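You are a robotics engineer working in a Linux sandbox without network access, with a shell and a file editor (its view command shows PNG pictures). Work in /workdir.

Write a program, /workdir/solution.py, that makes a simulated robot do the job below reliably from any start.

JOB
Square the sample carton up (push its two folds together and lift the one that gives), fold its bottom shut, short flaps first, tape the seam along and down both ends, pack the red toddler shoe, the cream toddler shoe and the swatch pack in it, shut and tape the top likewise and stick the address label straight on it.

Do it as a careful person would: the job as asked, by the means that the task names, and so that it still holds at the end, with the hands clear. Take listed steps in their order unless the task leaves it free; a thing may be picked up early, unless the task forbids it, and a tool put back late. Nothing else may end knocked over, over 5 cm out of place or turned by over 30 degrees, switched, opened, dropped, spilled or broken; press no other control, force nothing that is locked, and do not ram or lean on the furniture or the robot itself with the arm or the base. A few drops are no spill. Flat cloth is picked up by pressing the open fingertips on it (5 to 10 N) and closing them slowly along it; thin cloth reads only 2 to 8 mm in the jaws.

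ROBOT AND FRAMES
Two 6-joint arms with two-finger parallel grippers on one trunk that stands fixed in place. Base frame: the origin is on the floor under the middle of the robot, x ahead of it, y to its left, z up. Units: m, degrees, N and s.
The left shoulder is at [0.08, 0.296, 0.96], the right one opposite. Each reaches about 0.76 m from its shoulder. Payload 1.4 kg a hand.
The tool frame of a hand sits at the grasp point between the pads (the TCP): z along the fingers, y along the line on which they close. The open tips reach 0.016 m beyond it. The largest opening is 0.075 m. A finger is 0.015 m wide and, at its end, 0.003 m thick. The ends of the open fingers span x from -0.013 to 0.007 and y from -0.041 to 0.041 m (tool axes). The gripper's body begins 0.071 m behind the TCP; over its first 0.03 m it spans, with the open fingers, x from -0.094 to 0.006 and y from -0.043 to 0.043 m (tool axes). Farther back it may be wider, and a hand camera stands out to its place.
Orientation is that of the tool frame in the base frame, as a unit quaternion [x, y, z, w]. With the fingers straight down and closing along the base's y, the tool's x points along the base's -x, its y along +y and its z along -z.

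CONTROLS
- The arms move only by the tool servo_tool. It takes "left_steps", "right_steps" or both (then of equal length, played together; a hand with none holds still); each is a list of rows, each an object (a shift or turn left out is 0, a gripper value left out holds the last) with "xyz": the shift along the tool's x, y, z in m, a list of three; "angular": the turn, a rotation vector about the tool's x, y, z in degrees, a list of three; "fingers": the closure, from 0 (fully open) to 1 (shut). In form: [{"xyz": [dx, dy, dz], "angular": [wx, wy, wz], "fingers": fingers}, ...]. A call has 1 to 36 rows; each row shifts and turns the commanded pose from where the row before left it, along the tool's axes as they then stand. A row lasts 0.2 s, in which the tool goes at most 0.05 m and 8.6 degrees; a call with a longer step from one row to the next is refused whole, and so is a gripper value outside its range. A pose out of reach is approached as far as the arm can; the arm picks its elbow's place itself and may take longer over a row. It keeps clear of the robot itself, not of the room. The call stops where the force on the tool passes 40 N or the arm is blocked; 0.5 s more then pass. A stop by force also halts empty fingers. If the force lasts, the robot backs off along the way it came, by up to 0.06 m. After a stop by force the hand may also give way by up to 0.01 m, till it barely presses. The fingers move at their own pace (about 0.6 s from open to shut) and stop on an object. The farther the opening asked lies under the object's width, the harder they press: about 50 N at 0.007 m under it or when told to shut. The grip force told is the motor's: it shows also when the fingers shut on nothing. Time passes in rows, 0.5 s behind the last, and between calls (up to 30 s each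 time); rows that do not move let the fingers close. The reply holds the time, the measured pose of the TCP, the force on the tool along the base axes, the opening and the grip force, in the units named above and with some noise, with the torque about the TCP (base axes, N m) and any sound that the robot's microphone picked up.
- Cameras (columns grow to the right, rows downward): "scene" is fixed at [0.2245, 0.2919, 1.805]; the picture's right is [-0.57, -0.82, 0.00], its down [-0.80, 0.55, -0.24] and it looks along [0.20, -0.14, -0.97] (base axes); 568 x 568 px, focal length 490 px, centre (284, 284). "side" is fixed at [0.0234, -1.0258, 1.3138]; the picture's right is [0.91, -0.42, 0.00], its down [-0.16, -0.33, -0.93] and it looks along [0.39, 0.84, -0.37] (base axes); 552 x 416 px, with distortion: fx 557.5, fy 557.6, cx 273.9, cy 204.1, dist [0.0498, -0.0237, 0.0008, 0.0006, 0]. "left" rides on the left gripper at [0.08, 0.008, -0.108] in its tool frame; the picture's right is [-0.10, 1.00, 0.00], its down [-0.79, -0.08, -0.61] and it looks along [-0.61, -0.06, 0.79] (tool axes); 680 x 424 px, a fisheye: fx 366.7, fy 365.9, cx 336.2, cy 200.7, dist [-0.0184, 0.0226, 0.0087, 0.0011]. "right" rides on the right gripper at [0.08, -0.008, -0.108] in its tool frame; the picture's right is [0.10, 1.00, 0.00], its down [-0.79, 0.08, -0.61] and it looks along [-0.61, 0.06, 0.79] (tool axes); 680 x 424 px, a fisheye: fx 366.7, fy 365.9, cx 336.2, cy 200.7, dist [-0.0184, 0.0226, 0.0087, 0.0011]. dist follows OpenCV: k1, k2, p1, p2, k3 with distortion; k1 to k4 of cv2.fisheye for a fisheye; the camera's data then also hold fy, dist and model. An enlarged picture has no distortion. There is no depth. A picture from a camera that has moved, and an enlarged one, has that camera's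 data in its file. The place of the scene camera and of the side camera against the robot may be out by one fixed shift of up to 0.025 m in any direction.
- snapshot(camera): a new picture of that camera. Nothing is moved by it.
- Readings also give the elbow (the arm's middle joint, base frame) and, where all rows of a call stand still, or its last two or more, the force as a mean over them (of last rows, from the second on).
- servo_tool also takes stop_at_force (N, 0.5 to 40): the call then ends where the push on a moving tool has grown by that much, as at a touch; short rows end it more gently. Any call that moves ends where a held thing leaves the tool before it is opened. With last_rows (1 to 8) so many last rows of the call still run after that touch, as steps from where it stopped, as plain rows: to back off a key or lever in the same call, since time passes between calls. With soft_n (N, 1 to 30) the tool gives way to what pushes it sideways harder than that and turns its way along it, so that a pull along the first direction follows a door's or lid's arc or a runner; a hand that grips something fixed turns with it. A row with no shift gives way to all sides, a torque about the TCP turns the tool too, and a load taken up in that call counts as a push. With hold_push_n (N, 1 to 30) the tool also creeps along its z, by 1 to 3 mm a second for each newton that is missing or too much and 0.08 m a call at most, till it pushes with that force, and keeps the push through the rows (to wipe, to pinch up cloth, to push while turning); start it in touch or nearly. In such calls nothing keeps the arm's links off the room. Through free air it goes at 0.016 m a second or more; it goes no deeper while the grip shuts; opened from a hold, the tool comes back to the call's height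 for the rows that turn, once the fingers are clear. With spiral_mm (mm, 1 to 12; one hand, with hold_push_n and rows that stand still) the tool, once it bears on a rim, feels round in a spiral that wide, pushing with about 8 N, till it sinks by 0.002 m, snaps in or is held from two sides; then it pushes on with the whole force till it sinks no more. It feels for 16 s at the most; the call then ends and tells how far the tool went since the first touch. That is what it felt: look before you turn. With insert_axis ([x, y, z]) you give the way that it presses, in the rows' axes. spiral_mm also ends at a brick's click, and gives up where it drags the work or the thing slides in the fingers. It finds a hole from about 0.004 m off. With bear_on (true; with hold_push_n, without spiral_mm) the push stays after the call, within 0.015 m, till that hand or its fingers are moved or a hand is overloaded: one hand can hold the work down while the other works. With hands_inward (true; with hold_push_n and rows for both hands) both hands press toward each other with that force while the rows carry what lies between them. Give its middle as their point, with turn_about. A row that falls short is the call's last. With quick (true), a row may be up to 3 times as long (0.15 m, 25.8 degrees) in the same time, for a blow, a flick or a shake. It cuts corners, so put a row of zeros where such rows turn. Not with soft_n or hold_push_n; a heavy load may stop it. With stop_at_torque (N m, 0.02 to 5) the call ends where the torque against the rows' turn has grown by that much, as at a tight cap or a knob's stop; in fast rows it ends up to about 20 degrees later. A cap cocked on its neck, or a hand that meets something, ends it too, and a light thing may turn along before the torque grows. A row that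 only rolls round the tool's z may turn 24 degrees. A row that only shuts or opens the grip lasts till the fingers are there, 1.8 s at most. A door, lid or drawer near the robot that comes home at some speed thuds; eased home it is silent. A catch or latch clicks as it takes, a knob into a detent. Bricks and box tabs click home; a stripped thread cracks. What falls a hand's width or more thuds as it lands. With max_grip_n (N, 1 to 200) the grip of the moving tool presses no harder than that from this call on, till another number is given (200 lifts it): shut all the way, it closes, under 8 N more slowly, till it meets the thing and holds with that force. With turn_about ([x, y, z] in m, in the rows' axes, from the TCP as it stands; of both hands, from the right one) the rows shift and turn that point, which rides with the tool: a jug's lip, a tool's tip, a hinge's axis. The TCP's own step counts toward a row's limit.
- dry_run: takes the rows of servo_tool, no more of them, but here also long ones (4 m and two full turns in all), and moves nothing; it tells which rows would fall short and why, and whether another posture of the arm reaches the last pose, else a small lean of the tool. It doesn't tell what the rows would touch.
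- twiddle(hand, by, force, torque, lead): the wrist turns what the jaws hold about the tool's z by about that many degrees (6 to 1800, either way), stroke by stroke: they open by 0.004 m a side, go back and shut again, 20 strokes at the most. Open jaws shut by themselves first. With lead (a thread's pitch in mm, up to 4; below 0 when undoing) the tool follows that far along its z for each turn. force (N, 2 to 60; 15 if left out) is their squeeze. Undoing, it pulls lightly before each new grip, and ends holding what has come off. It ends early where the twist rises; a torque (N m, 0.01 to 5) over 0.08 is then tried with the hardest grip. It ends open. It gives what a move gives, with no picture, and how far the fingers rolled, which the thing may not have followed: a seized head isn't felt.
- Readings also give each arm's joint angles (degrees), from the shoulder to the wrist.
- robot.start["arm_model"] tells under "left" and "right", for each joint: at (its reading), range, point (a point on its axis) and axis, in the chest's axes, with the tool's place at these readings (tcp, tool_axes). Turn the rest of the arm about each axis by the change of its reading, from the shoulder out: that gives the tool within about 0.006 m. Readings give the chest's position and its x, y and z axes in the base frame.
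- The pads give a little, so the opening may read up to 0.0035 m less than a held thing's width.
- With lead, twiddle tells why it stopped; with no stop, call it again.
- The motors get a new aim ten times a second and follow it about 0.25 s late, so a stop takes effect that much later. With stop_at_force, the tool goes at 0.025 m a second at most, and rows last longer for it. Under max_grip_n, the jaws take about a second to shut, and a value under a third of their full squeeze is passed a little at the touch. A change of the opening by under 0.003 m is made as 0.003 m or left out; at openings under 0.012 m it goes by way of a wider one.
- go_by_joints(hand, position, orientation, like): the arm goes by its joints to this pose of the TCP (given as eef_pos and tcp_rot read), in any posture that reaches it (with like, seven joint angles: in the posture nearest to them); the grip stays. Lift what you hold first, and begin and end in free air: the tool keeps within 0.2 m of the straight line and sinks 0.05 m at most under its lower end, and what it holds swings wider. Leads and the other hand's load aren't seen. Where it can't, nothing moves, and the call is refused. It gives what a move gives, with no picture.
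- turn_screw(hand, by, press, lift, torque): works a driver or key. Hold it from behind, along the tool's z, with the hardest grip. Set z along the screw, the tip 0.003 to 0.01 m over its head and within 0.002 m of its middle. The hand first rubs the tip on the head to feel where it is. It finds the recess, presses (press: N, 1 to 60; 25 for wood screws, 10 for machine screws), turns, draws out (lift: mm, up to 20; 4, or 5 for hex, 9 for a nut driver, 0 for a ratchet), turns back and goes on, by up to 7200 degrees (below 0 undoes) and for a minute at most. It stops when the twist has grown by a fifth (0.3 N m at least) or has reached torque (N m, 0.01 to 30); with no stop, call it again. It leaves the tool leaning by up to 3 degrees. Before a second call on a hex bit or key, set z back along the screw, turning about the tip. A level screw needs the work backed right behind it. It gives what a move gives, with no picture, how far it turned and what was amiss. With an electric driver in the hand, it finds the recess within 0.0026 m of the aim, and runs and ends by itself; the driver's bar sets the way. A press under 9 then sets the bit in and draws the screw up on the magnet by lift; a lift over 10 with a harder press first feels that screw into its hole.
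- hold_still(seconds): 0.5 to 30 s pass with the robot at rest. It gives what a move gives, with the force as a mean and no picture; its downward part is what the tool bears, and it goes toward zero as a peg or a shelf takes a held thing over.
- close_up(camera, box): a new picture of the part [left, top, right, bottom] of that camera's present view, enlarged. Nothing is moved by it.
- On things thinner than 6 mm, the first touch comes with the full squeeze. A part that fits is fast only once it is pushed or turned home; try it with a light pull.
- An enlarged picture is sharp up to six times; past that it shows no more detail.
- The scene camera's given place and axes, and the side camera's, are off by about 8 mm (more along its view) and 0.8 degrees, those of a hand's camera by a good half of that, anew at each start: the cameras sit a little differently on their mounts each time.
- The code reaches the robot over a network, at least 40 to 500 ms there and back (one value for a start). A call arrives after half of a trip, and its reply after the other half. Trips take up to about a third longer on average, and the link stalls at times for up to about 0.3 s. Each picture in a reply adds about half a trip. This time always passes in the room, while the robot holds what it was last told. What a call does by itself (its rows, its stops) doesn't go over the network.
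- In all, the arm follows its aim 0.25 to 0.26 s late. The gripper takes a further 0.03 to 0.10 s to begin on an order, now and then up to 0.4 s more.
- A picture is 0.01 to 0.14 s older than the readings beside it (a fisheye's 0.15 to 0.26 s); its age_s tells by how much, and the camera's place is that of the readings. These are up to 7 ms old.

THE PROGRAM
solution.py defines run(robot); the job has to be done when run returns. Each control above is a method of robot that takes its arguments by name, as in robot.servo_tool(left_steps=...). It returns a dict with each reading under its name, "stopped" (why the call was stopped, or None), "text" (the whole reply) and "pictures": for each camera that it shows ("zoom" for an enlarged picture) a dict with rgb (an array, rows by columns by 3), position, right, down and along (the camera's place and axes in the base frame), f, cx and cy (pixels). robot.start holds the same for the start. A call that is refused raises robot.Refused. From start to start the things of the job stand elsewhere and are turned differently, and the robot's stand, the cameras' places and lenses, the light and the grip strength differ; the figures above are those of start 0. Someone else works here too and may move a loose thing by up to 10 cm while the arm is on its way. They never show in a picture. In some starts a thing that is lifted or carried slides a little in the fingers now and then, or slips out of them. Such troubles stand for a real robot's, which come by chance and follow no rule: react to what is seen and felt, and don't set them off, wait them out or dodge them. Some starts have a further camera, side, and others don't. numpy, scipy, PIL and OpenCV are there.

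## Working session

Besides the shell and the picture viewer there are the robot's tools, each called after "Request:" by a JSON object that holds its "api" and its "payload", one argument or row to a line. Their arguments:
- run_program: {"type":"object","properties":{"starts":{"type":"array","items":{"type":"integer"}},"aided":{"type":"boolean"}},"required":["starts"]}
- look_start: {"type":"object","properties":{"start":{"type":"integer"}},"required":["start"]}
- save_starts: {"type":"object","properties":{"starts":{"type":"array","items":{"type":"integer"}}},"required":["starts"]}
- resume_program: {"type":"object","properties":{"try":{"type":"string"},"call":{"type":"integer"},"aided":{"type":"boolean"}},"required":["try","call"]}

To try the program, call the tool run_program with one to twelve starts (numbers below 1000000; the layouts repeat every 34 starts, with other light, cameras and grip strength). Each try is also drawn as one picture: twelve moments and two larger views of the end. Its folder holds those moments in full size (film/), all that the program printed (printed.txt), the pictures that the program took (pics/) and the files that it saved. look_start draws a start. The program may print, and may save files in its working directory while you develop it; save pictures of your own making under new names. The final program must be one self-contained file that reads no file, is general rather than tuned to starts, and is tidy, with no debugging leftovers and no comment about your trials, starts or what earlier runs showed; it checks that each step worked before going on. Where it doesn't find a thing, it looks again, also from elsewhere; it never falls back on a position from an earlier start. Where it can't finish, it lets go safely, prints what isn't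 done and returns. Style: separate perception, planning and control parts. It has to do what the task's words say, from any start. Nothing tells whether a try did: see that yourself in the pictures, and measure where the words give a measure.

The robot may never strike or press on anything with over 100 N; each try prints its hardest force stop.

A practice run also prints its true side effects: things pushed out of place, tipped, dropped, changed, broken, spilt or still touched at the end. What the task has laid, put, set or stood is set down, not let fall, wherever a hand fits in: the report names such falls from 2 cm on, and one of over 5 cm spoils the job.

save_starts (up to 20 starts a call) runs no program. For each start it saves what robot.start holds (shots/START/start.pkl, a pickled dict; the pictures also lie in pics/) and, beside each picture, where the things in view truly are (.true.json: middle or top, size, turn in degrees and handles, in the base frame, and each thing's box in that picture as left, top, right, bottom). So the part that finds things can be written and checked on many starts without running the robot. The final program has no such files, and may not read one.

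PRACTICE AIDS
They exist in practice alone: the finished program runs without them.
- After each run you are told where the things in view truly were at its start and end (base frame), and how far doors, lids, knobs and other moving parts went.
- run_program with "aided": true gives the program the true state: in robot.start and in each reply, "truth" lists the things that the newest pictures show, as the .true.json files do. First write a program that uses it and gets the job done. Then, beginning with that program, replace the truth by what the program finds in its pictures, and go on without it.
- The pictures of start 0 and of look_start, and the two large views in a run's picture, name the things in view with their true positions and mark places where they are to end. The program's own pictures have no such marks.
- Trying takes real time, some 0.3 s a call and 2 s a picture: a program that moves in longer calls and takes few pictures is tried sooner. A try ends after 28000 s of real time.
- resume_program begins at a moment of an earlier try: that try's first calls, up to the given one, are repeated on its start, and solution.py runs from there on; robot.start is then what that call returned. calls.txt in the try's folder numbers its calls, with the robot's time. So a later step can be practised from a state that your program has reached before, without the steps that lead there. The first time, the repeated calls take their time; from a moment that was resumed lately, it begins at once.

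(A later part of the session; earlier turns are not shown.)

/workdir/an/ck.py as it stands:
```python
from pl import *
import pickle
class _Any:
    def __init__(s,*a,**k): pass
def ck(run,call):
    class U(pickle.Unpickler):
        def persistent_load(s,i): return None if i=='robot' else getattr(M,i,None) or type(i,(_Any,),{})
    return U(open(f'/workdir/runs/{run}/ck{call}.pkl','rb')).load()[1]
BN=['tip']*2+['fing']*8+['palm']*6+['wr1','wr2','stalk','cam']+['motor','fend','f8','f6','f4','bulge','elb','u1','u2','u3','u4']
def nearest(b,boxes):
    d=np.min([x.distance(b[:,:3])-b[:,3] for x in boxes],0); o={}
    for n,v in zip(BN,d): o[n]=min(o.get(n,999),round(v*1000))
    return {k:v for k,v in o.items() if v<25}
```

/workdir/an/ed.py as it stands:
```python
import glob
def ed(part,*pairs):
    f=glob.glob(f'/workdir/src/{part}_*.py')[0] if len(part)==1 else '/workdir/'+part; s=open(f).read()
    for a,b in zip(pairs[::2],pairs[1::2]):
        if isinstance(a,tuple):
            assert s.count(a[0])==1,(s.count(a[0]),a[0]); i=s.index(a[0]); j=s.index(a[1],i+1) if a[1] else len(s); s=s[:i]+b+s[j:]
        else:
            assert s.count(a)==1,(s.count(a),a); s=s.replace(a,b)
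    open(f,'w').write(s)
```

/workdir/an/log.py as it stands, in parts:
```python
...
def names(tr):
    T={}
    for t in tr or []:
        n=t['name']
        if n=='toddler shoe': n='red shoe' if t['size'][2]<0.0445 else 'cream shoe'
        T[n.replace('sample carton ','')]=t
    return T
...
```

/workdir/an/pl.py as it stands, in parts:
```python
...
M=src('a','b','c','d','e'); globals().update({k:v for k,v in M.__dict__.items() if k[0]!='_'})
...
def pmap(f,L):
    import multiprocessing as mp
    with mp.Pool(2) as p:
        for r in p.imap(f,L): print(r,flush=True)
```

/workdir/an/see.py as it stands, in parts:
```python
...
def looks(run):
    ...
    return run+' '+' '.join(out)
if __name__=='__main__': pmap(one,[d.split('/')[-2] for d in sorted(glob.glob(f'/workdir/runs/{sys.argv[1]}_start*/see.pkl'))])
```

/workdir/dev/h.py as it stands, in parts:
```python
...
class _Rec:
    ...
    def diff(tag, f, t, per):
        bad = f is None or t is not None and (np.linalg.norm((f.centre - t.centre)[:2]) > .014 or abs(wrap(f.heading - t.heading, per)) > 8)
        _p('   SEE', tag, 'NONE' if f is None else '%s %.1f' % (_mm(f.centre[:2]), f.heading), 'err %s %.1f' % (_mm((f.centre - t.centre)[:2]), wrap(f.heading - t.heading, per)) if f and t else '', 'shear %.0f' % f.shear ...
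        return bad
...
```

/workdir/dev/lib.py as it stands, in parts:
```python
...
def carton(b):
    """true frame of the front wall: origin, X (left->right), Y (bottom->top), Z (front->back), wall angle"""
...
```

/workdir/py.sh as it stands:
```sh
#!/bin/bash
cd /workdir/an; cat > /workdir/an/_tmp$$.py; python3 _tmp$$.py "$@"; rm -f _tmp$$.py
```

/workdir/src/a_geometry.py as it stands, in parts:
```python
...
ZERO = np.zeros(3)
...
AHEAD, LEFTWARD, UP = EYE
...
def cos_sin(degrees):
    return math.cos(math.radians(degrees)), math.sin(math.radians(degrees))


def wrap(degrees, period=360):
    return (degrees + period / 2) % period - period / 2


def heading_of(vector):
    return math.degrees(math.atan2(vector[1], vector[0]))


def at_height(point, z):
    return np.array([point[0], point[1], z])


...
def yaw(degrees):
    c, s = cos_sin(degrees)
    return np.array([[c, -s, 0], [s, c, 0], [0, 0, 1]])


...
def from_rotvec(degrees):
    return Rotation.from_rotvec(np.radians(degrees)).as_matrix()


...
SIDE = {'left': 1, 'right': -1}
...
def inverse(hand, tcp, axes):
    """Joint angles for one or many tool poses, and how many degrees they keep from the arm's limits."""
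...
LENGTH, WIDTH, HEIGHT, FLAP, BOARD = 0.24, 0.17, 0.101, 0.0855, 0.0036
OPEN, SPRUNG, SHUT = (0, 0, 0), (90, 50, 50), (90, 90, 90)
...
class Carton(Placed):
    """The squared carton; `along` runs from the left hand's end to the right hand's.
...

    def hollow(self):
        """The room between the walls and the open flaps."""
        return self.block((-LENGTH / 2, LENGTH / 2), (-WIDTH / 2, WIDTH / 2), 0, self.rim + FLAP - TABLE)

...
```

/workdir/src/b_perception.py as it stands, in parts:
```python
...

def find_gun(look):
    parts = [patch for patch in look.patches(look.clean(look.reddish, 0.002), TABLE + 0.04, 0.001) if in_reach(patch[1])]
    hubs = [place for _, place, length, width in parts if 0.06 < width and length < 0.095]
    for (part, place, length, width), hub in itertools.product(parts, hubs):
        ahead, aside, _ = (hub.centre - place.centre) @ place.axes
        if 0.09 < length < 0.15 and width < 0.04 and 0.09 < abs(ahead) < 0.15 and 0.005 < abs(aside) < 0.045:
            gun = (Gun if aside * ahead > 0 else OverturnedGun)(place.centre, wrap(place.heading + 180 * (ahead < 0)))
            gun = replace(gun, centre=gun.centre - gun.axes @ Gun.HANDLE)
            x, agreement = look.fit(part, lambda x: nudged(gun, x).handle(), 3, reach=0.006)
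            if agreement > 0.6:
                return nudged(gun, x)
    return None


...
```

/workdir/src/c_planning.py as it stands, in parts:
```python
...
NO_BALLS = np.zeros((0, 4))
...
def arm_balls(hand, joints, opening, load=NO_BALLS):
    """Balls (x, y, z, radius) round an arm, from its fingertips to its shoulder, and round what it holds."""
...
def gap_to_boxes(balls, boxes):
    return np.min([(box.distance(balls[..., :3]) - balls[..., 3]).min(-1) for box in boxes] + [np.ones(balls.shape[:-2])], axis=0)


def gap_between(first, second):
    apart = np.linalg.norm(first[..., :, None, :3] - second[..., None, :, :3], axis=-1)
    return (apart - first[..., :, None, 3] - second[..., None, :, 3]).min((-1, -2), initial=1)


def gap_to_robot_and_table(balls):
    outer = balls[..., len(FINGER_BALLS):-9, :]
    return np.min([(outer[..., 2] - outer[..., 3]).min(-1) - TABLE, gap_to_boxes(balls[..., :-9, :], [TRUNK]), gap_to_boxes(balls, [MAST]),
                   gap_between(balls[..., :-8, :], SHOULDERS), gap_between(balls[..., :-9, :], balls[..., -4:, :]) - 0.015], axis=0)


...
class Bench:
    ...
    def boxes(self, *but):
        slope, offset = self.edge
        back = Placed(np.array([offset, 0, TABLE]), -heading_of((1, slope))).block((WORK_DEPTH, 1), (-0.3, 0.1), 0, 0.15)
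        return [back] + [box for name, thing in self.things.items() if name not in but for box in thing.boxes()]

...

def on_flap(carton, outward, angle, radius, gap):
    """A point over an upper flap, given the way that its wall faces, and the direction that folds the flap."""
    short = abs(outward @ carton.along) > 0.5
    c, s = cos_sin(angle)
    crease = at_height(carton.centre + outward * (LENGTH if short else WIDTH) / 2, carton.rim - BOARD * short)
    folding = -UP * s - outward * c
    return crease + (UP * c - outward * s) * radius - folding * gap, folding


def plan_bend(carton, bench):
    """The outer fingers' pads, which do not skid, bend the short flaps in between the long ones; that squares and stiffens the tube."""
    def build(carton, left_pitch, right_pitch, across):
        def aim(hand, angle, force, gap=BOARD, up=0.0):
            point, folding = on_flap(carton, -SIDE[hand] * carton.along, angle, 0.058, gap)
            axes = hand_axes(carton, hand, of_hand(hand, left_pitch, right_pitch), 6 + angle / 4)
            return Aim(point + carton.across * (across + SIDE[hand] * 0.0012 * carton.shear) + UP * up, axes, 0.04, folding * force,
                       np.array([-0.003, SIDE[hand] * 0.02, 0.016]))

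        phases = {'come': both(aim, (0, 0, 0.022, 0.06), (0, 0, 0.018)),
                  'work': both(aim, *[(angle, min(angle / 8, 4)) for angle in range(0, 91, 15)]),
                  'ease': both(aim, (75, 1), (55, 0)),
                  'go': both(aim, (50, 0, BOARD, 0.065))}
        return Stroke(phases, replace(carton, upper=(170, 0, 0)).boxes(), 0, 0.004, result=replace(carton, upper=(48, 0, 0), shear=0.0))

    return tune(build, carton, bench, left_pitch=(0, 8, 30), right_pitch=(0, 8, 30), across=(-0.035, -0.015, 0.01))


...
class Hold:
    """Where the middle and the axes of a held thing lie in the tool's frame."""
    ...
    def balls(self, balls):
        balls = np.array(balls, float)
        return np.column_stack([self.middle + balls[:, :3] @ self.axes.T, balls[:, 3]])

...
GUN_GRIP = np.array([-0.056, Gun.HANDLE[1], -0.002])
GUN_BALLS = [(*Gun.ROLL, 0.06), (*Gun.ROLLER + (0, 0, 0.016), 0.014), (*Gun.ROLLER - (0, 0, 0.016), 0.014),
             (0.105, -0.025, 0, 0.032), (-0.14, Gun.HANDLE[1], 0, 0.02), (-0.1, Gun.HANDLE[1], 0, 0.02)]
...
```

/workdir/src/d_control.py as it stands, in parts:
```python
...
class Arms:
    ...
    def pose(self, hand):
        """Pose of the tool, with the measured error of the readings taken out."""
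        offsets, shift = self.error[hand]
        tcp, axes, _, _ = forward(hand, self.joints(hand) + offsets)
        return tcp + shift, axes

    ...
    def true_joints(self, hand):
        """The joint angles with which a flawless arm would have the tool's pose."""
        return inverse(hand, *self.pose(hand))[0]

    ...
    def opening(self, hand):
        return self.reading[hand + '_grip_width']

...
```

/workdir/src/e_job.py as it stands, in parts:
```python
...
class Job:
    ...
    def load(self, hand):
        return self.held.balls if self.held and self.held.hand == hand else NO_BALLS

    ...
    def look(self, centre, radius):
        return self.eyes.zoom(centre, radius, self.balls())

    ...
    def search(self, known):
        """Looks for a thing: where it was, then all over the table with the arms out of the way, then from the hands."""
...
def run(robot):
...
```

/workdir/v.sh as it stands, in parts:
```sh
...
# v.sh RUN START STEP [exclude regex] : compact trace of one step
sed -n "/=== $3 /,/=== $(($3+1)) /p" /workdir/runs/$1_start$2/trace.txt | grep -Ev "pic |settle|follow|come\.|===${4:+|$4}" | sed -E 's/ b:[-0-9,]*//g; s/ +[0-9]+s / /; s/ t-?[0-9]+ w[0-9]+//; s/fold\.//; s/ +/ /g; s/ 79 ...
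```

```bash
cd /workdir && cat > an/legs.py <<'E'
"""per strip: gun angle from the vertical, lateral offset and yaw on the seam and on the leg; sounds per call"""
from pl import *
import re,glob
H={}; exec(open('../dev/h.py').read().split('def _true_carton')[1].split('def _mm')[0].join(['def _true_carton','']),M.__dict__,H)
R=[]
for d in sorted(glob.glob('../runs/%s_start*'%sys.argv[1])):
    L=load(d[8:]); c0=L[0][1]['call']; tr=[l for l in open(d+'/trace.txt') if re.search(r'roll\.',l)]
    T={};C=[];c=None
    for e in L:
        t=names(e[2].get('truth')); T.update(t); c=H['_true_carton'](T,set(t)) or c; C.append(c)
    S=[]
    for l in tr:
        i=int(l.split()[0])
        if 'PRESS' in l: S.append([])
        g=names(L[i-c0][2].get('truth')).get('red tape gun'); c=C[i-c0]; h=wrap(heading_of(c[2][:,0])+90,180)-90
        snd=''.join({'rip':'r','snap':'S'}.get(w,'') for w in l.split()) or '.'
        if g:
            a=90-(math.degrees(math.asin(min(1,np.diff(g['foot_top_z'])[0]/.3315)))-22.15); dy=wrap(g['yaw']-h,180); cs=cos_sin(a)
            S[-1].append((i,a,(g['centre']-c[1])@yaw(h)[:,1]*1000+dy*2,dy,g['tilt']-90,snd,(g['centre'][2]-.141*cs[0]-.05*cs[1]-c[1][2]-.0523)*1000))
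        else: S[-1].append((i,0,0,0,0,snd,0))
    for s in S:
        if len(s)>8: R.append((s[6][1],'%s:%s:%d top %d %d/%d,%d leg %d %d/%d,%d z%d %s'%(d[9:11],d[17:],s[0][0],*s[2][1:5],*s[6][1:5],s[4][6],' '.join(x[5] for x in s))))
for _,l in sorted(R):
    if len(sys.argv)>2 or 'S' in l or l.split(' z')[1].count('r')<8: print(l)
print(len(R),np.percentile([r[0] for r in R],(10,50,90)))
E
cd an; python3 legs.py '05[56]'; python3 legs.py '05[56]' a | tail -14
```

```text
55:70:125 top 69 0/0,0 leg 68 3/2,2 z-17 r r rr . r r r . .
55:70:226 top 68 1/1,0 leg 68 4/3,2 z-10 r r rr . r r . r .
56:69:265 top 68 -6/-1,-2 leg 69 1/1,0 z-10 r rr r . r r . r .
55:93:566 top 71 -4/-4,-1 leg 69 5/-1,-2 z-29 . . . . . . r r r
55:93:525 top 72 -14/-8,-2 leg 69 -6/-5,-1 z-23 . . . . . . . r r
55:76:281 top 71 -14/0,-1 leg 69 -9/2,2 z-17 r . S r r r . r .
56:75:186 top 71 10/2,0 leg 69 16/5,1 z-19 r rr rr . . . . . .
56:75:283 top 70 0/-1,-1 leg 69 7/1,1 z-13 r r rr . r r . r .
55:93:467 top 72 -18/-9,-2 leg 69 -9/-6,-2 z-27 . . . . . . . r r
55:76:104 top 71 -6/0,0 leg 70 -1/1,0 z-22 r rr rr . r . r . .
55:76:225 top 70 -10/0,0 leg 70 -6/1,0 z-19 r r Sr . r . r . .
55:76:943 top 73 -23/-4,-2 leg 70 -18/-1,-1 z-22 . . . . . . . . .
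55:76:1002 top 73 -24/-4,-2 leg 70 -21/-2,-1 z-25 . . . . . . . . .
55:76:120 top 71 -20/-5,-2 leg 70 -15/-3,-1 z-20 . . . . . . . . .
55:76:240 top 71 -24/-5,-2 leg 70 -21/-3,-1 z-18 . . . . . . . . .
56:75:200 top 72 -6/-3,-3 leg 70 3/0,0 z-19 r rr rr . r . . r .
55:76:927 top 72 -8/0,0 leg 70 -5/2,0 z-22 r rr rr . r . r Sr r
55:76:986 top 73 -9/0,0 leg 70 -4/3,0 z-23 r r Srr . r . r Sr r
55:93:509 top 71 -2/-4,-1 leg 70 7/-1,-2 z-24 . . . . . . . r r
56:76:595 top 75 -11/0,-1 leg 70 -6/2,1 z-17 r rr rr . r r r Sr r
56:76:458 top 76 -21/-4,-4 leg 70 -19/-3,0 z-25 . . . . . . . . .
56:76:153 top 73 -18/0,-1 leg 70 -15/1,2 z-16 r . S . r r . r .
55:76:570 top 72 -6/0,0 leg 70 -1/2,0 z-20 r rr rr . r . r Sr r
56:76:218 top 73 -10/-1,-1 leg 70 -9/0,0 z-21 . . r r r . r . .
55:76:586 top 73 -19/-4,-2 leg 70 -15/-2,-1 z-23 . . . . . . . . .
55:76:628 top 72 -5/0,0 leg 70 0/2,0 z-23 r rr rr . r . r Sr r
55:76:809 top 72 -5/1,0 leg 70 -2/3,1 z-22 r rr rr . r . r Sr r
55:76:688 top 72 -2/0,0 leg 71 -1/2,1 z-21 r rr rr . r . r Sr r
55:76:867 top 72 -5/0,0 leg 71 0/3,0 z-26 r rr rr . r . r Sr r
55:93:410 top 73 -13/-10,-2 leg 71 -8/-7,-1 z-23 . . . . . . . r r
55:93:451 top 72 -2/-4,-1 leg 71 3/-1,-1 z-23 . . . . . . . r r
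55:70:437 top 72 4/0,-1 leg 71 7/1,0 z-22 r r rr . r . r Sr r
55:70:453 top 74 -12/-5,-3 leg 71 -7/-3,-1 z-17 . . . . r r r Sr r
55:76:824 top 72 -24/-4,-2 leg 71 -18/-1,0 z-20 . . . . . . . . .
55:76:745 top 72 -7/0,0 leg 71 -2/2,0 z-19 r rr rr . r r r Sr r
55:76:644 top 72 -19/-4,-2 leg 71 -15/-2,-1 z-21 . . . . . . . . .
55:76:883 top 72 -19/-3,-2 leg 71 -14/-1,-1 z-20 . . . . . . . . .
55:76:703 top 72 -19/-4,-2 leg 71 -17/-3,-1 z-19 . . . . . . . . .
56:93:421 top 72 4/-3,-1 leg 71 7/0,0 z-17 r rr rr . r r r Sr r
56:76:442 top 75 -6/0,0 leg 71 -4/2,0 z-21 r rr rr . Sr . r Sr r
56:76:515 top 75 -6/1,0 leg 71 -5/2,0 z-19 r rr rr . r . r Sr r
56:93:491 top 72 3/-2,-1 leg 71 6/0,1 z-18 r rr rr . r r . rSr r
56:76:474 top 74 -6/0,0 leg 71 -4/2,1 z-21 r rr rr . r . r Sr r
55:93:395 top 72 0/-5,-1 leg 71 7/-2,-1 z-26 . . . . . . . r r
56:68:411 top 74 0/0,0 leg 71 3/1,1 z-21 r rr rr . r . r Sr r
56:68:426 top 74 0/0,0 leg 72 4/2,1 z-9 r rr rr . r r . r Sr
56:76:530 top 74 -8/0,-1 leg 72 -5/2,1 z-10 r rr rr . r r . r Sr
56:68:490 top 75 0/0,0 leg 72 2/1,1 z-20 r rr rr . r . r Sr r
56:68:506 top 75 2/0,0 leg 72 4/2,1 z-17 r rr rr r r r r Sr r
70 [68.6713 70.5712 71.7163]
55:76:883 top 72 -19/-3,-2 leg 71 -14/-1,-1 z-20 . . . . . . . . .
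55:76:703 top 72 -19/-4,-2 leg 71 -17/-3,-1 z-19 . . . . . . . . .
56:93:421 top 72 4/-3,-1 leg 71 7/0,0 z-17 r rr rr . r r r Sr r
56:76:442 top 75 -6/0,0 leg 71 -4/2,0 z-21 r rr rr . Sr . r Sr r
56:76:515 top 75 -6/1,0 leg 71 -5/2,0 z-19 r rr rr . r . r Sr r
56:93:491 top 72 3/-2,-1 leg 71 6/0,1 z-18 r rr rr . r r . rSr r
56:76:474 top 74 -6/0,0 leg 71 -4/2,1 z-21 r rr rr . r . r Sr r
55:93:395 top 72 0/-5,-1 leg 71 7/-2,-1 z-26 . . . . . . . r r
56:68:411 top 74 0/0,0 leg 71 3/1,1 z-21 r rr rr . r . r Sr r
56:68:426 top 74 0/0,0 leg 72 4/2,1 z-9 r rr rr . r r . r Sr
56:76:530 top 74 -8/0,-1 leg 72 -5/2,1 z-10 r rr rr . r r . r Sr
56:68:490 top 75 0/0,0 leg 72 2/1,1 z-20 r rr rr . r . r Sr r
56:68:506 top 75 2/0,0 leg 72 4/2,1 z-17 r rr rr r r r r Sr r
70 [68.6713 70.5712 71.7163]
```

```bash
cd /workdir && (cd an; python3 legs.py '056' a | awk '{print $1,$8}' | sort | tr '\n' ' '); echo; sed -n '/^14[3-9] /,/^15[0-3]/p' runs/056_start75/trace.txt | head -8 | cut -c1-150 | sed -E 's/ +/ /g'; ./py.sh <<'E'
from ck import *
import glob
def at(run,c,k,load_=NO_BALLS):
    c0=max(x for x in (int(f.split('ck')[-1][:-4]) for f in glob.glob(f'/workdir/runs/{run}/ck*.pkl')) if x<=c); J=ck(run,c0); L=load(run); J.arms.reading=L[c][2]
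    b={h:arm_balls(h,J.arms.true_joints(h),J.arms.opening(h),load_ if h=='left' else NO_BALLS) for h in SIDE}; tcp,R=J.arms.pose('left'); o=arm_balls('left',J.arms.true_joints('left'),0)
    print(c,((tcp-k.centre)@k.axes*1000).round(),'carton',nearest(o,k.boxes()),'things',{n:round(float(gap_to_boxes(o,t.boxes())),3) for n,t in J.bench.things.items()},'arms %.3f'%gap_between(*b.values()),'self %.3f'%gap_to_robot_and_table(b['left']),L[c][2]['left_contact_force'],names(L[c][2]['truth']).get('red tape gun'))
    if len(load_): l=b['left'][20:26]; print('   load-links',(np.linalg.norm(l[:,None,:3]-o[None,20:,:3],axis=-1)-l[:,3:]-o[20:,3]).min(0).round(3))
k=Carton(np.array([.461,-.102,.74]),-85,SHUT)
for c in (144,147): at('056_start75',c,k,Hold.at(GUN_GRIP,21).balls(GUN_BALLS))
k=Carton(np.array([.416,-.15,.74]),-115,SHUT,SHUT)
for c in (441,444): at('056_start93',c,k)
E
```

```text
30  56:68:117 z-15 56:68:181 z-11 56:68:411 z-21 56:68:426 z-9 56:68:490 z-20 56:68:506 z-17 56:69:117 z-8 56:69:165 z-8 56:69:215 z-10 56:69:265 z-10 56:70:136 z-8 56:70:185 z-10 56:70:234 z-7 56:75:186 z-19 56:75:200 z-19 56:75:215 z-18 56:75:283 z-13 56:76:103 z-15 56:76:153 z-16 56:76:218 z-21 56:76:442 z-21 56:76:458 z-25 56:76:474 z-21 56:76:515 z-19 56:76:530 z-10 56:76:595 z-17 56:93:126 z-17 56:93:191 z-17 56:93:421 z-17 56:93:491 z-18 
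143 369s lift.take2.tape_left_half.LIFT l[-8 -2 -3] c[461 -102 876] h-85 t-89 w87 b:95,109,42,29 t:-,0,0,- H[-53 10 23] 
144 376s follow.travel.come l[-4 4 -16] c[461 -102 876] h-85 t-89 w87 b:95,109,42,31 t:-,0,0,- H[-52 11 26] 
145 378s come.lay_strip l[-8 7 -41] c[461 -102 876] h-85 t-89 w87 b:95,109,42,31 t:-,0,0,- H[-52 13 25] 
146 379s settle.come.lay_strip l[-8 7 -40] c[461 -102 876] h-85 t-89 w87 b:95,109,42,31 t:-,0,0,- H[-51 14 25] 
147 380s settle.come.lay_strip l[-7 8 -40] c[461 -102 876] h-85 t-89 w87 b:95,109,42,31 t:-,0,0,- H[-50 14 25] 
!! Trying again: a hand does not get to its place.
149 385s draw_back.let_go.tape l[-4 3 -29] r[0 0 4] c[455 -103 876] h-86 t-89 w87 b:95,98,44,31 t:-,0,1,- H[-53 11 24] 
150 392s follow.travel.come l[-6 0 -6] c[462 -88 876] h-96 t-89 w88 b:94,97,44,31 t:0,0,-,- H[-53 10 21] 
144 [-217.   -3.  364.] carton {} things {'gun': 0.272, 'label': 0.518, 'red shoe': 0.324, 'cream shoe': 0.308, 'swatch pack': 0.449} arms 0.083 self 0.102 [2.2, -1.0, -2.4] {'name': 'red tape gun', 'centre': [0.442, 0.055, 1.097], 'size': [0.307, 0.125, 0.058], 'yaw': -92.0, 'tilt': 91, 'foot_top_z': [0.993, 1.201], 'handles': [[0.446, 0.15, 1.107]]}
   load-links [0.104 0.161 0.201 0.241 0.279 0.293 0.367 0.35  0.348 0.353 0.366]
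147 [-165.  -11.  352.] carton {} things {'gun': 0.274, 'label': 0.47, 'red shoe': 0.324, 'cream shoe': 0.308, 'swatch pack': 0.465} arms 0.030 self 0.111 [-1.1, 1.7, 1.2] {'name': 'red tape gun', 'centre': [0.439, 0.003, 1.09], 'size': [0.307, 0.125, 0.058], 'yaw': -91.0, 'tilt': 93, 'foot_top_z': [0.985, 1.195], 'handles': [[0.441, 0.097, 1.1]]}
   load-links [0.104 0.154 0.186 0.221 0.257 0.268 0.342 0.332 0.338 0.352 0.374]
441 [-169.  -10.  121.] carton {} things {'gun': 0.064, 'label': 0.408} arms 0.321 self 0.152 [-4.9, 1.5, 0.0] {'name': 'red tape gun', 'centre': [0.502, 0.063, 0.769], 'size': [0.307, 0.125, 0.058], 'yaw': -10.0, 'tilt': 0, 'foot_top_z': [0.74, 0.798], 'handles': [[0.407, 0.062, 0.769]]}
444 [-153.  -16.   67.] carton {'tip': 21} things {'gun': 0.045, 'label': 0.377} arms 0.291 self 0.119 [-4.6, 2.3, 1.0] {'name': 'red tape gun', 'centre': [0.502, 0.063, 0.769], 'size': [0.307, 0.125, 0.058], 'yaw': -10.0, 'tilt': 0, 'foot_top_z': [0.74, 0.798], 'handles': [[0.407, 0.062, 0.769]]}
```

```bash
cd /workdir && F="s/ t:[-0-9,]*//; s/ t-?[0-9]+ w/ w/; s/ +[0-9]+s / /; s/ +/ /g"; sed -n '/=== 4 /,/^140 /p' runs/056_start75/trace.txt | grep -v "pic " | sed -E "$F" | cut -c1-110 | tail -19;  sed -n '/^432 /,/^450 /p' runs/056_start93/trace.txt | grep -v "pic " | sed -E "$F; s/ c\[.*//" | cut -c1-90; ./py.sh <<'E'
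from ck import *
L=load('056_start93')
for c in range(430,447):
    t=L[c][2].get('text','').split('time:')[0].strip()
    if t and L[c][0]=='servo_tool': print(c,t[:300])
E
```

```text
=== 5 tape the bottom (call 122, real 279s)
123 follow.travel.stand_aside l[2 1 0] b:-,98,-,- 
 SEE gun [490 229] 13.3 err [-5 1] -0.7 
125 follow.travel.come l[-2 1 -2] r[2 -1 0] c[422 -63 876] h-85 w89 b:95,98,46,31 
126 come.handle l[-1 -1 1] r[2 -1 -1] c[422 -63 876] h-85 w89 b:95,98,46,31 
127 handle.SQUEEZE l[-3 3 -3]f7 r[1 -3 -1]f7 c[422 -62 876] h-86 w89 b:95,98,46,31 
128 handle.WORK l[-2 3 -5]f7 r[4 -4 -2]f7 c[429 -92 876] h-93 w89 b:95,98,46,31 
129 handle.EASE l[0 -3 5] r[2 1 0] c[429 -94 876] h-92 w89 b:95,98,46,31 
130 handle.GO l[-1 -1 2] r[2 1 3] c[429 -94 876] h-92 w89 b:95,98,46,31 
 SEE carton 0.2s [427 -90] -92.6 err [-3 3] 0.4 shear -1 
 PLAN strain 0.04
132 follow.travel.come r[2 -1 -1] c[429 -94 876] h-92 w89 b:95,98,46,31 
133 come.tape_left_half r[0 0 1] c[430 -94 876] h-92 w89 b:95,98,46,29 
135 tape_left_half.HOLD r[15 7 12]f15 c[461 -102 876] h-85 w87 b:95,109,42,29 
136 follow.travel.come l[2 -2 6] c[461 -102 876] h-85 w87 b:95,109,42,29 
137 come.grasp l[-1 1 -3] c[461 -102 876] h-85 w87 b:95,109,42,29 
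138 settle.come.grasp l[-1 -2 -3] c[461 -102 876] h-85 w87 b:95,109,42,29 
139 settle.come.grasp l[0 1 0] c[461 -102 876] h-85 w87 b:95,109,42,29 
140 grasp.GRASP l[0 -2 -1] c[461 -102 876] h-85 w87 b:95,109,42,29 
432 lay_strip.END.GO l[-1 -3 7]
433 follow.travel.come l[2 3 -2]
434 come.put_back l[1 0 -2]
435 put_back l[1 1 -2]
436 grip left 0.055 -> 0.0547 ('red tape gun', True, 'in tool', '[-52 10 21]', 'at', '[502
437 release l[10 -9 9]
438 tape_left_half.RELEASE r[1 -4 -3]
 SEE carton 0.2s [419 -151] -115.8 err [3 0] 0.1 
441 follow.travel.come l[11 -6 7] r[-2 1 -1]
442 come.handle l[15 -5 13] r[3 -1 2]
443 settle.come.handle l[13 -9 14] r[-1 1 -1]
444 settle.come.handle l[18 -8 22]
!! Trying again: a hand does not get to its place.
445 draw_back.let_go.turn_round l[13 -8 22] r[-1 0 -2]
446 follow.travel.stand_aside l[4 -1 -6] r[2 0 1] b:-,-,-,- 
 SEE carton 0.1s [419 -151] -115.9 
448 follow.travel.come l[0 1 6] r[0 0 -1]
449 come.handle l[4 -6 11] r[1 1 3]
450 settle.come.handle l[3 -3 9] r[-2 1 0]
```

```bash
cd /workdir && ./py.sh <<'E'
from ck import *
from scipy.spatial.transform import Rotation as Rot
L=load('056_start93'); r=L[432][2]
p=np.array(r['left_eef_pos']); R=Rot.from_quat(r['left_tcp_rot']).as_matrix()
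for c in range(433,452):
    n,kw,r=L[c]
    if 'left_steps' not in kw: continue
    for row in kw['left_steps']: p=p+R@row.get('xyz',ZERO); R=R@from_rotvec(row.get('angular',ZERO))
    q=inverse('left',p,R)[0]; a=np.delete(r['left_joint angles'],2); print(c,len(kw['left_steps']),q.round(1),(a-q).round(1),r['left_contact_force'],[l for l in r['text'].splitlines() if not l.startswith(('left_','right_','chest','time','left joints','right joints'))])
E
F="s/ t:[-0-9,]*//; s/ t-?[0-9]+ w/ w/; s/ +[0-9]+s / /; s/ +/ /g"; sed -n '/=== 4 /,/=== 5 /p' runs/056_start75/trace.txt | grep -v "pic " | sed -E "$F" | cut -c1-110;  grep -A3 -h "=== 4" runs/05[156]*/trace.txt >/dev/null; for d in runs/05[56]_start*; do sed -n '/=== 4 /,/=== 5 /p' $d/trace.txt | grep -E "fold.WORK |  WORK |s WORK |GO" | sed -E "$F; s/.*GO.* b:/ -> /; s/.*WORK//" | tr -d '\n'; echo " ${d:5}"; done
```

```text
433 32 [33.1 38.5 87.2 32.8 96.  23.9] [ 0.4 -3.4  3.5 -0.5  0.1 -1.3] [-4.8, 2.7, -3.8] []
434 6 [32.7 43.9 94.2 20.8 96.5 24.2] [ 0.5 -3.   0.9  1.3 -0.2 -1.3] [0.2, -0.4, -2.2] []
435 13 [32.9 47.4 96.4 21.8 95.1 24.3] [ 0.4 -4.9 -0.6 -2.1  1.3 -1.2] [-1.6, -1.4, 3.0] []
436 1 [32.9 47.4 96.4 21.8 95.1 24.3] [ 0.5 -5.  -0.6 -2.   1.3 -1.2] [1.6, 0.0, 0.3] ["left hand out of reach, approached as far as the arm can: row 1 (row 1: the arm can't take that pose from this posture; short by 0.0 m and 3.0 degrees)"]
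437 9 [32.3 37.2 84.2 42.5 95.  22. ] [ 0.5 -6.9  9.8 -9.5  1.1 -0.9] [-0.8, -0.4, -1.2] []
441 13 [27.5 67.3 38.2 65.6 62.2  2. ] [  0.3 -12.6  15.6 -11.1   1.4  -0.7] [-4.9, 1.5, 0.0] []
442 5 [30.  67.4 49.6 54.3 64.2  6. ] [ -0.1 -10.1   9.8  -7.8   0.3  -1.9] [0.6, 1.3, 0.4] []
443 3 [29.3 68.6 46.6 57.2 64.5  4.1] [  0.2 -10.5  11.3  -9.2   0.2  -1. ] [-4.4, 2.9, 0.1] []
444 3 [30.1 70.4 44.7 59.1 64.6  6.3] [-0.2 -9.9 10.3 -8.5  0.5 -2.2] [-4.6, 2.3, 1.0] []
445 11 [28.1 67.7 34.9 72.9 63.   3. ] [  0.3 -10.7  17.8 -12.2   1.4  -0.9] [-0.3, 0.4, -1.6] []
446 32 [-44.9  -5.5  90.3  85.5 101.1 -31.9] [ -9.4  -2.6   8.5  -9.9 -10.1  -9. ] [1.4, 0.7, 1.6] []
448 32 [27.1 78.  17.4 75.4 60.8  3.2] [  0.3 -17.5  25.6 -15.4   1.3  -1.6] [-2.4, 1.2, -0.2] []
449 5 [28.8 71.6 40.2 59.7 62.6  4.9] [  0.  -10.2  11.1  -8.2   0.4  -1.8] [1.6, 0.0, 0.4] []
450 3 [28.8 71.  35.3 61.  60.9  5. ] [  0.   -9.8  16.3 -10.4   1.4  -1.8] [1.1, 0.1, -1.7] []
451 3 [28.9 71.3 33.  64.  62.6  3.1] [ -0.1 -10.3  17.7 -12.3   0.4  -0.7] [-1.0, -0.2, -2.4] []
=== 4 fold the long bottom flaps (call 111, real 244s)
 PLAN strain 0.05
112 follow.travel.come l[3 0 3] r[-1 -3 -4] c[400 -68 876] h-77 w90 b:95,98,0,0 
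113 come.fold.COME l[1 -1 1] r[-5 0 -1] c[399 -68 876] h-77 w90 b:95,98,0,1 
114 settle.come.fold.COME r[-4 -3 1] c[399 -68 876] h-77 w90 b:95,98,0,1 
115 settle.come.fold.COME r[-1 2 0] c[397 -69 876] h-78 w90 b:95,98,0,2 
116 fold.WORK l[-2 5 -8]f7 r[-12 2 2]f7 c[427 -62 876] h-86 w90 b:95,98,79,35 
118 fold.WORK.EASE l[-1 0 0] r[5 4 1] c[422 -62 876] h-85 w89 b:95,98,46,31 
119 fold.WORK.GO l[0 -1 -1] r[5 2 -1] c[422 -62 876] h-85 w89 b:95,98,46,31 
 SEE carton 0.3s NONE 
121 follow.travel.stand_aside l[1 0 1] r[3 -3 -4] b:-,98,-,- 
 SEE carton 0.1s [419 -59] -85.5 shear -1 
=== 5 tape the bottom (call 122, real 279s)
 055_start68
 l[2 -2 0]f7 r[-3 2 -1]f7 c[370 -115 876] h-99 w91 b:92,96,90,90  -> 92,96,53,53  055_start69
 l[5 -2 3]f7 r[-3 2 1]f7 c[394 -99 876] h-97 w91 b:92,98,90,90  -> 91,98,53,53  055_start70
 l[1 -1 0]f7 r[-2 3 2]f7 c[388 -102 876] h-97 w90 b:92,97,90,90  -> 91,97,53,53  055_start74
 055_start75
 l[2 0 -2]f7 r[-5 2 0]f7 c[375 -133 876] h-109 w89 b:90,103,90,90  -> 87,103,53,53  055_start76
 055_start83
 l[3 0 0]f7 r[-7 2 -1]f7 c[368 -135 876] h-104 w91 b:94,98,90,90  -> 93,98,53,53  055_start93
 l[3 1 0]f7 r[9 -1 0]f7 c[414 -73 876] h-86 w90 b:96,97,90,90  -> 95,97,53,53  056_start68
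 l[2 0 -1]f7 r[5 3 0]f7 c[376 -124 876] h-97 w91 b:99,97,90,90  -> 99,97,53,53  056_start69
 l[0 -2 2]f7 r[-5 2 1]f7 c[398 -100 876] h-96 w91 b:94,101,90,90  -> 94,101,53,53  056_start70
 l[3 -3 2]f7 r[12 4 2]f7 c[398 -42 876] h-95 w88 b:99,94,90,90  -> 99,94,53,53  056_start74
 l[-2 5 -8]f7 r[-12 2 2]f7 c[427 -62 876] h-86 w90 b:95,98,79,35  -> 95,98,46,31  056_start75
 l[0 -3 -1]f7 r[-6 3 1]f7 c[388 -106 876] h-110 w88 b:100,97,90,90  -> 100,97,53,53  056_start76
 056_start83
 l[2 0 -2]f7 r[5 0 0]f7 c[374 -139 876] h-102 w90 b:98,98,90,90  -> 97,98,53,53  056_start93
```

```bash
cd /workdir && cat > an/fl.py <<'E'
from see import *
def angle(look,k,outward):
    def contrast(a):
        c,s=cos_sin(a); edge=at_height(k.centre+outward*(WIDTH/2-FLAP*s),k.rim+FLAP*c)+np.linspace(-.11,.11,23)[:,None]*k.along
        edge=edge[look.at(look.hidden,edge)<.5]
        if len(edge)<8: return 0
        return np.median(np.abs(np.log(look.at(look.bright,edge+outward*.002)/look.at(look.bright,edge-outward*.002))))
    A=np.arange(4,66,1); v=np.array([contrast(a) for a in A]); return A[v.argmax()],v[A>=43].max(),v[(A<41)&(A>12)].max()
def st(run):
    out=[]; L=load(run); c0=L[0][1].get('call',0)
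    for name,call,get,args,fo,t in looks(run):
        if name!='carton' or not isinstance(fo,Carton) or not 30<fo.upper[1]<60: continue
        T=names(L[call-c0][2]['truth']); e='bottom' if fo.lower==OPEN else 'top'; lk=get()
        for sg in (-1,1):
            tr=[T[n]['now'] for n in (f'front {e} flap',f'back {e} flap') if n in T and (T[n]['pivot']-fo.centre)@fo.across*sg>0]
            if tr and tr[0]<80: out.append('%d>%d(%.1f/%.1f)'%(tr[0],*angle(lk,fo,fo.across*sg)))
    return run[1:3]+run[9:]+' '+' '.join(out[:8]).replace('0.','.')
pmap(st,[d.split('/')[-2] for d in sorted(glob.glob(f'/workdir/runs/{sys.argv[1]}_start*/see.pkl'))])
E
cd an && python3 fl.py '05[156]'
```

```text
5168 53>49(.4/.0) 53>52(1.1/.4) 52>50(.4/.0) 52>51(1.1/.0) 52>48(.4/.0) 52>52(1.5/.4)
5169 
5170 53>50(.4/.0) 53>52(1.7/.6)
5171 53>51(.4/.0) 53>53(1.9/.5) 52>52(.3/.0) 52>52(1.1/.3) 52>48(.2/.0) 52>52(2.0/.5)
5172 53>50(.4/.0) 53>52(1.6/.6) 52>49(.6/.0) 52>50(1.2/.0) 52>55(.5/.0) 52>51(1.9/.4)
5173 53>49(.6/.0) 53>53(1.5/.6) 53>48(.5/.0) 53>51(1.0/.0) 52>47(.4/.0) 53>52(2.1/.5)
5174 
5176 
5183 53>51(.9/.0) 53>50(.9/.0)
5193 
5568 
5569 53>49(.3/.0) 53>52(1.4/.6) 2>33(.0/.0) 0>6(.0/.0) 0>14(.0/.1) 0>56(.1/.1) 0>10(.0/.1) 0>12(.0/.1)
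5570 53>51(.5/.0) 53>52(1.4/.6) 52>44(.4/.0) 52>54(1.1/.0) 52>49(.2/.0) 52>52(2.1/.5)
5574 53>51(.7/.0) 53>51(.6/.0) 0>18(.1/.7) 31>31(.0/.5) 0>7(.0/.1) 30>27(.1/.8)
5575 
5576 53>47(.4/.0) 53>53(1.9/.5) 52>48(.7/.0) 52>51(1.0/.1) 52>47(.3/.0) 52>52(1.9/.5)
5583 
5593 53>50(.5/.1) 53>50(1.1/.0) 42>39(.3/.5) 31>29(.1/.9) 42>43(.6/.5) 30>30(.2/1.4)
5668 53>50(.6/.0) 53>49(.6/.0) 53>51(1.0/.1) 52>48(.3/.0) 52>52(1.5/.4)
5669 53>49(.3/.0) 53>53(1.4/.5)
5670 53>50(.3/.0)
5674 53>57(.4/.1) 53>47(.1/.0) 52>52(.6/.0)
5675 46>47(.4/.0) 31>31(.1/1.0)
5676 53>47(.4/.0) 53>54(1.7/.6) 53>49(.5/.0) 53>49(.6/.0) 53>53(.3/.0) 53>52(1.9/.4)
5683 
5693 53>50(.7/.0) 53>51(1.1/.0) 52>49(.5/.0) 52>51(.9/.0) 52>49(.6/.0) 52>48(.5/.0) 52>51(1.4/.1)
```

```bash
cd /workdir && ./py.sh <<'E'
from ed import ed
ed('b','def find_gun(look):','''def flap_angle(look, carton, outward, most):
    """How far the upper flap of the wall that faces `outward` is folded, by where its free edge shows; None if that is hidden."""
    run = np.cross(outward, UP)
    spread = np.linspace(-0.46, 0.46, 23)[:, None] * run * (LENGTH if abs(run @ carton.along) > 0.5 else WIDTH)
    contrasts = {}
    for angle in range(14, most):
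        edge = carton.on_flap(outward, angle, FLAP)[0] + spread
        edge = edge[look.at(look.hidden, edge) < 0.5]
        if len(edge) < 12:
            return None
        sides = [look.at(look.bright, edge + outward * step) for step in (-0.002, 0.002)]
        contrasts[angle] = np.median(np.abs(np.log(sides[0] / sides[1])))
    return max(contrasts, key=contrasts.get) if max(contrasts.values()) > 0.15 else 0


def find_gun(look):''')
ed('a','''    def hollow(self):''','''    def on_flap(self, outward, angle, radius, gap=0.0):
        """A point over an upper flap, given the way that its wall faces, and the direction that folds the flap."""
        short = abs(outward @ self.along) > 0.5
        c, s = cos_sin(angle)
        crease = at_height(self.centre + outward * (LENGTH if short else WIDTH) / 2, self.rim - BOARD * short)
        folding = -UP * s - outward * c
        return crease + (UP * c - outward * s) * radius - folding * gap, folding

    def hollow(self):''')
ed('c',('def on_flap(carton','def plan_bend'),'')
import re
p='/workdir/src/c_planning.py'; s=open(p).read().replace('on_flap(carton, ','carton.on_flap('); open(p,'w').write(s)
E
cat > an/fl.py <<'E'
from see import *
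def st(run):
    out=[]; L=load(run); c0=L[0][1].get('call',0)
    for name,call,get,args,fo,t in looks(run):
        if name!='carton' or not isinstance(fo,Carton) or fo.upper[1] or fo.upper[0]<55: continue
        T=names(L[call-c0][2]['truth']); e='bottom' if fo.lower==OPEN else 'top'; lk=get()
        for sg in (-1,1):
            tr=[T[n]['now'] for n in (f'left {e} flap',f'right {e} flap') if n in T and (T[n]['pivot']-fo.centre)@fo.along*sg>0]
            if tr: out.append('%d>%s'%(tr[0],flap_angle(lk,fo,fo.along*sg,115 if e=='bottom' else 85)))
    return run[1:3]+run[9:]+' '+' '.join(out[:10])
pmap(st,[d.split('/')[-2] for d in sorted(glob.glob(f'/workdir/runs/{sys.argv[1]}_start*/see.pkl'))])
E
cd an && python3 fl.py '05[156]' | tr '\n' '|'
```

```text
5168 94>99 96>85 63>62 68>66|5169 |5170 89>None 97>92|5171 92>None 93>89 68>None 68>69|5172 100>None 93>88 65>None 70>69|5173 92>None 95>96 67>None 69>71|5174 |5176 |5183 89>None 97>92|5193 |5568 |5569 92>103 96>103 14>16 63>None 14>16 63>62 63>62 14>16 63>62|5570 91>None 98>91 65>None 67>67|5574 91>None 97>113 69>None 67>65|5575 |5576 92>32 103>33 70>None 68>68|5583 |5593 93>None 98>92 70>68 68>67|5668 95>74 97>112 67>65 67>67 90>0 90>None|5669 99>76 97>105|5670 101>97|5674 105>None 105>111|5675 95>93 98>None 68>70 68>None|5676 100>16 97>109 69>None 66>67 90>76 90>None|5683 |5693 97>None 98>108 69>68 68>68 90>0 90>None|
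```

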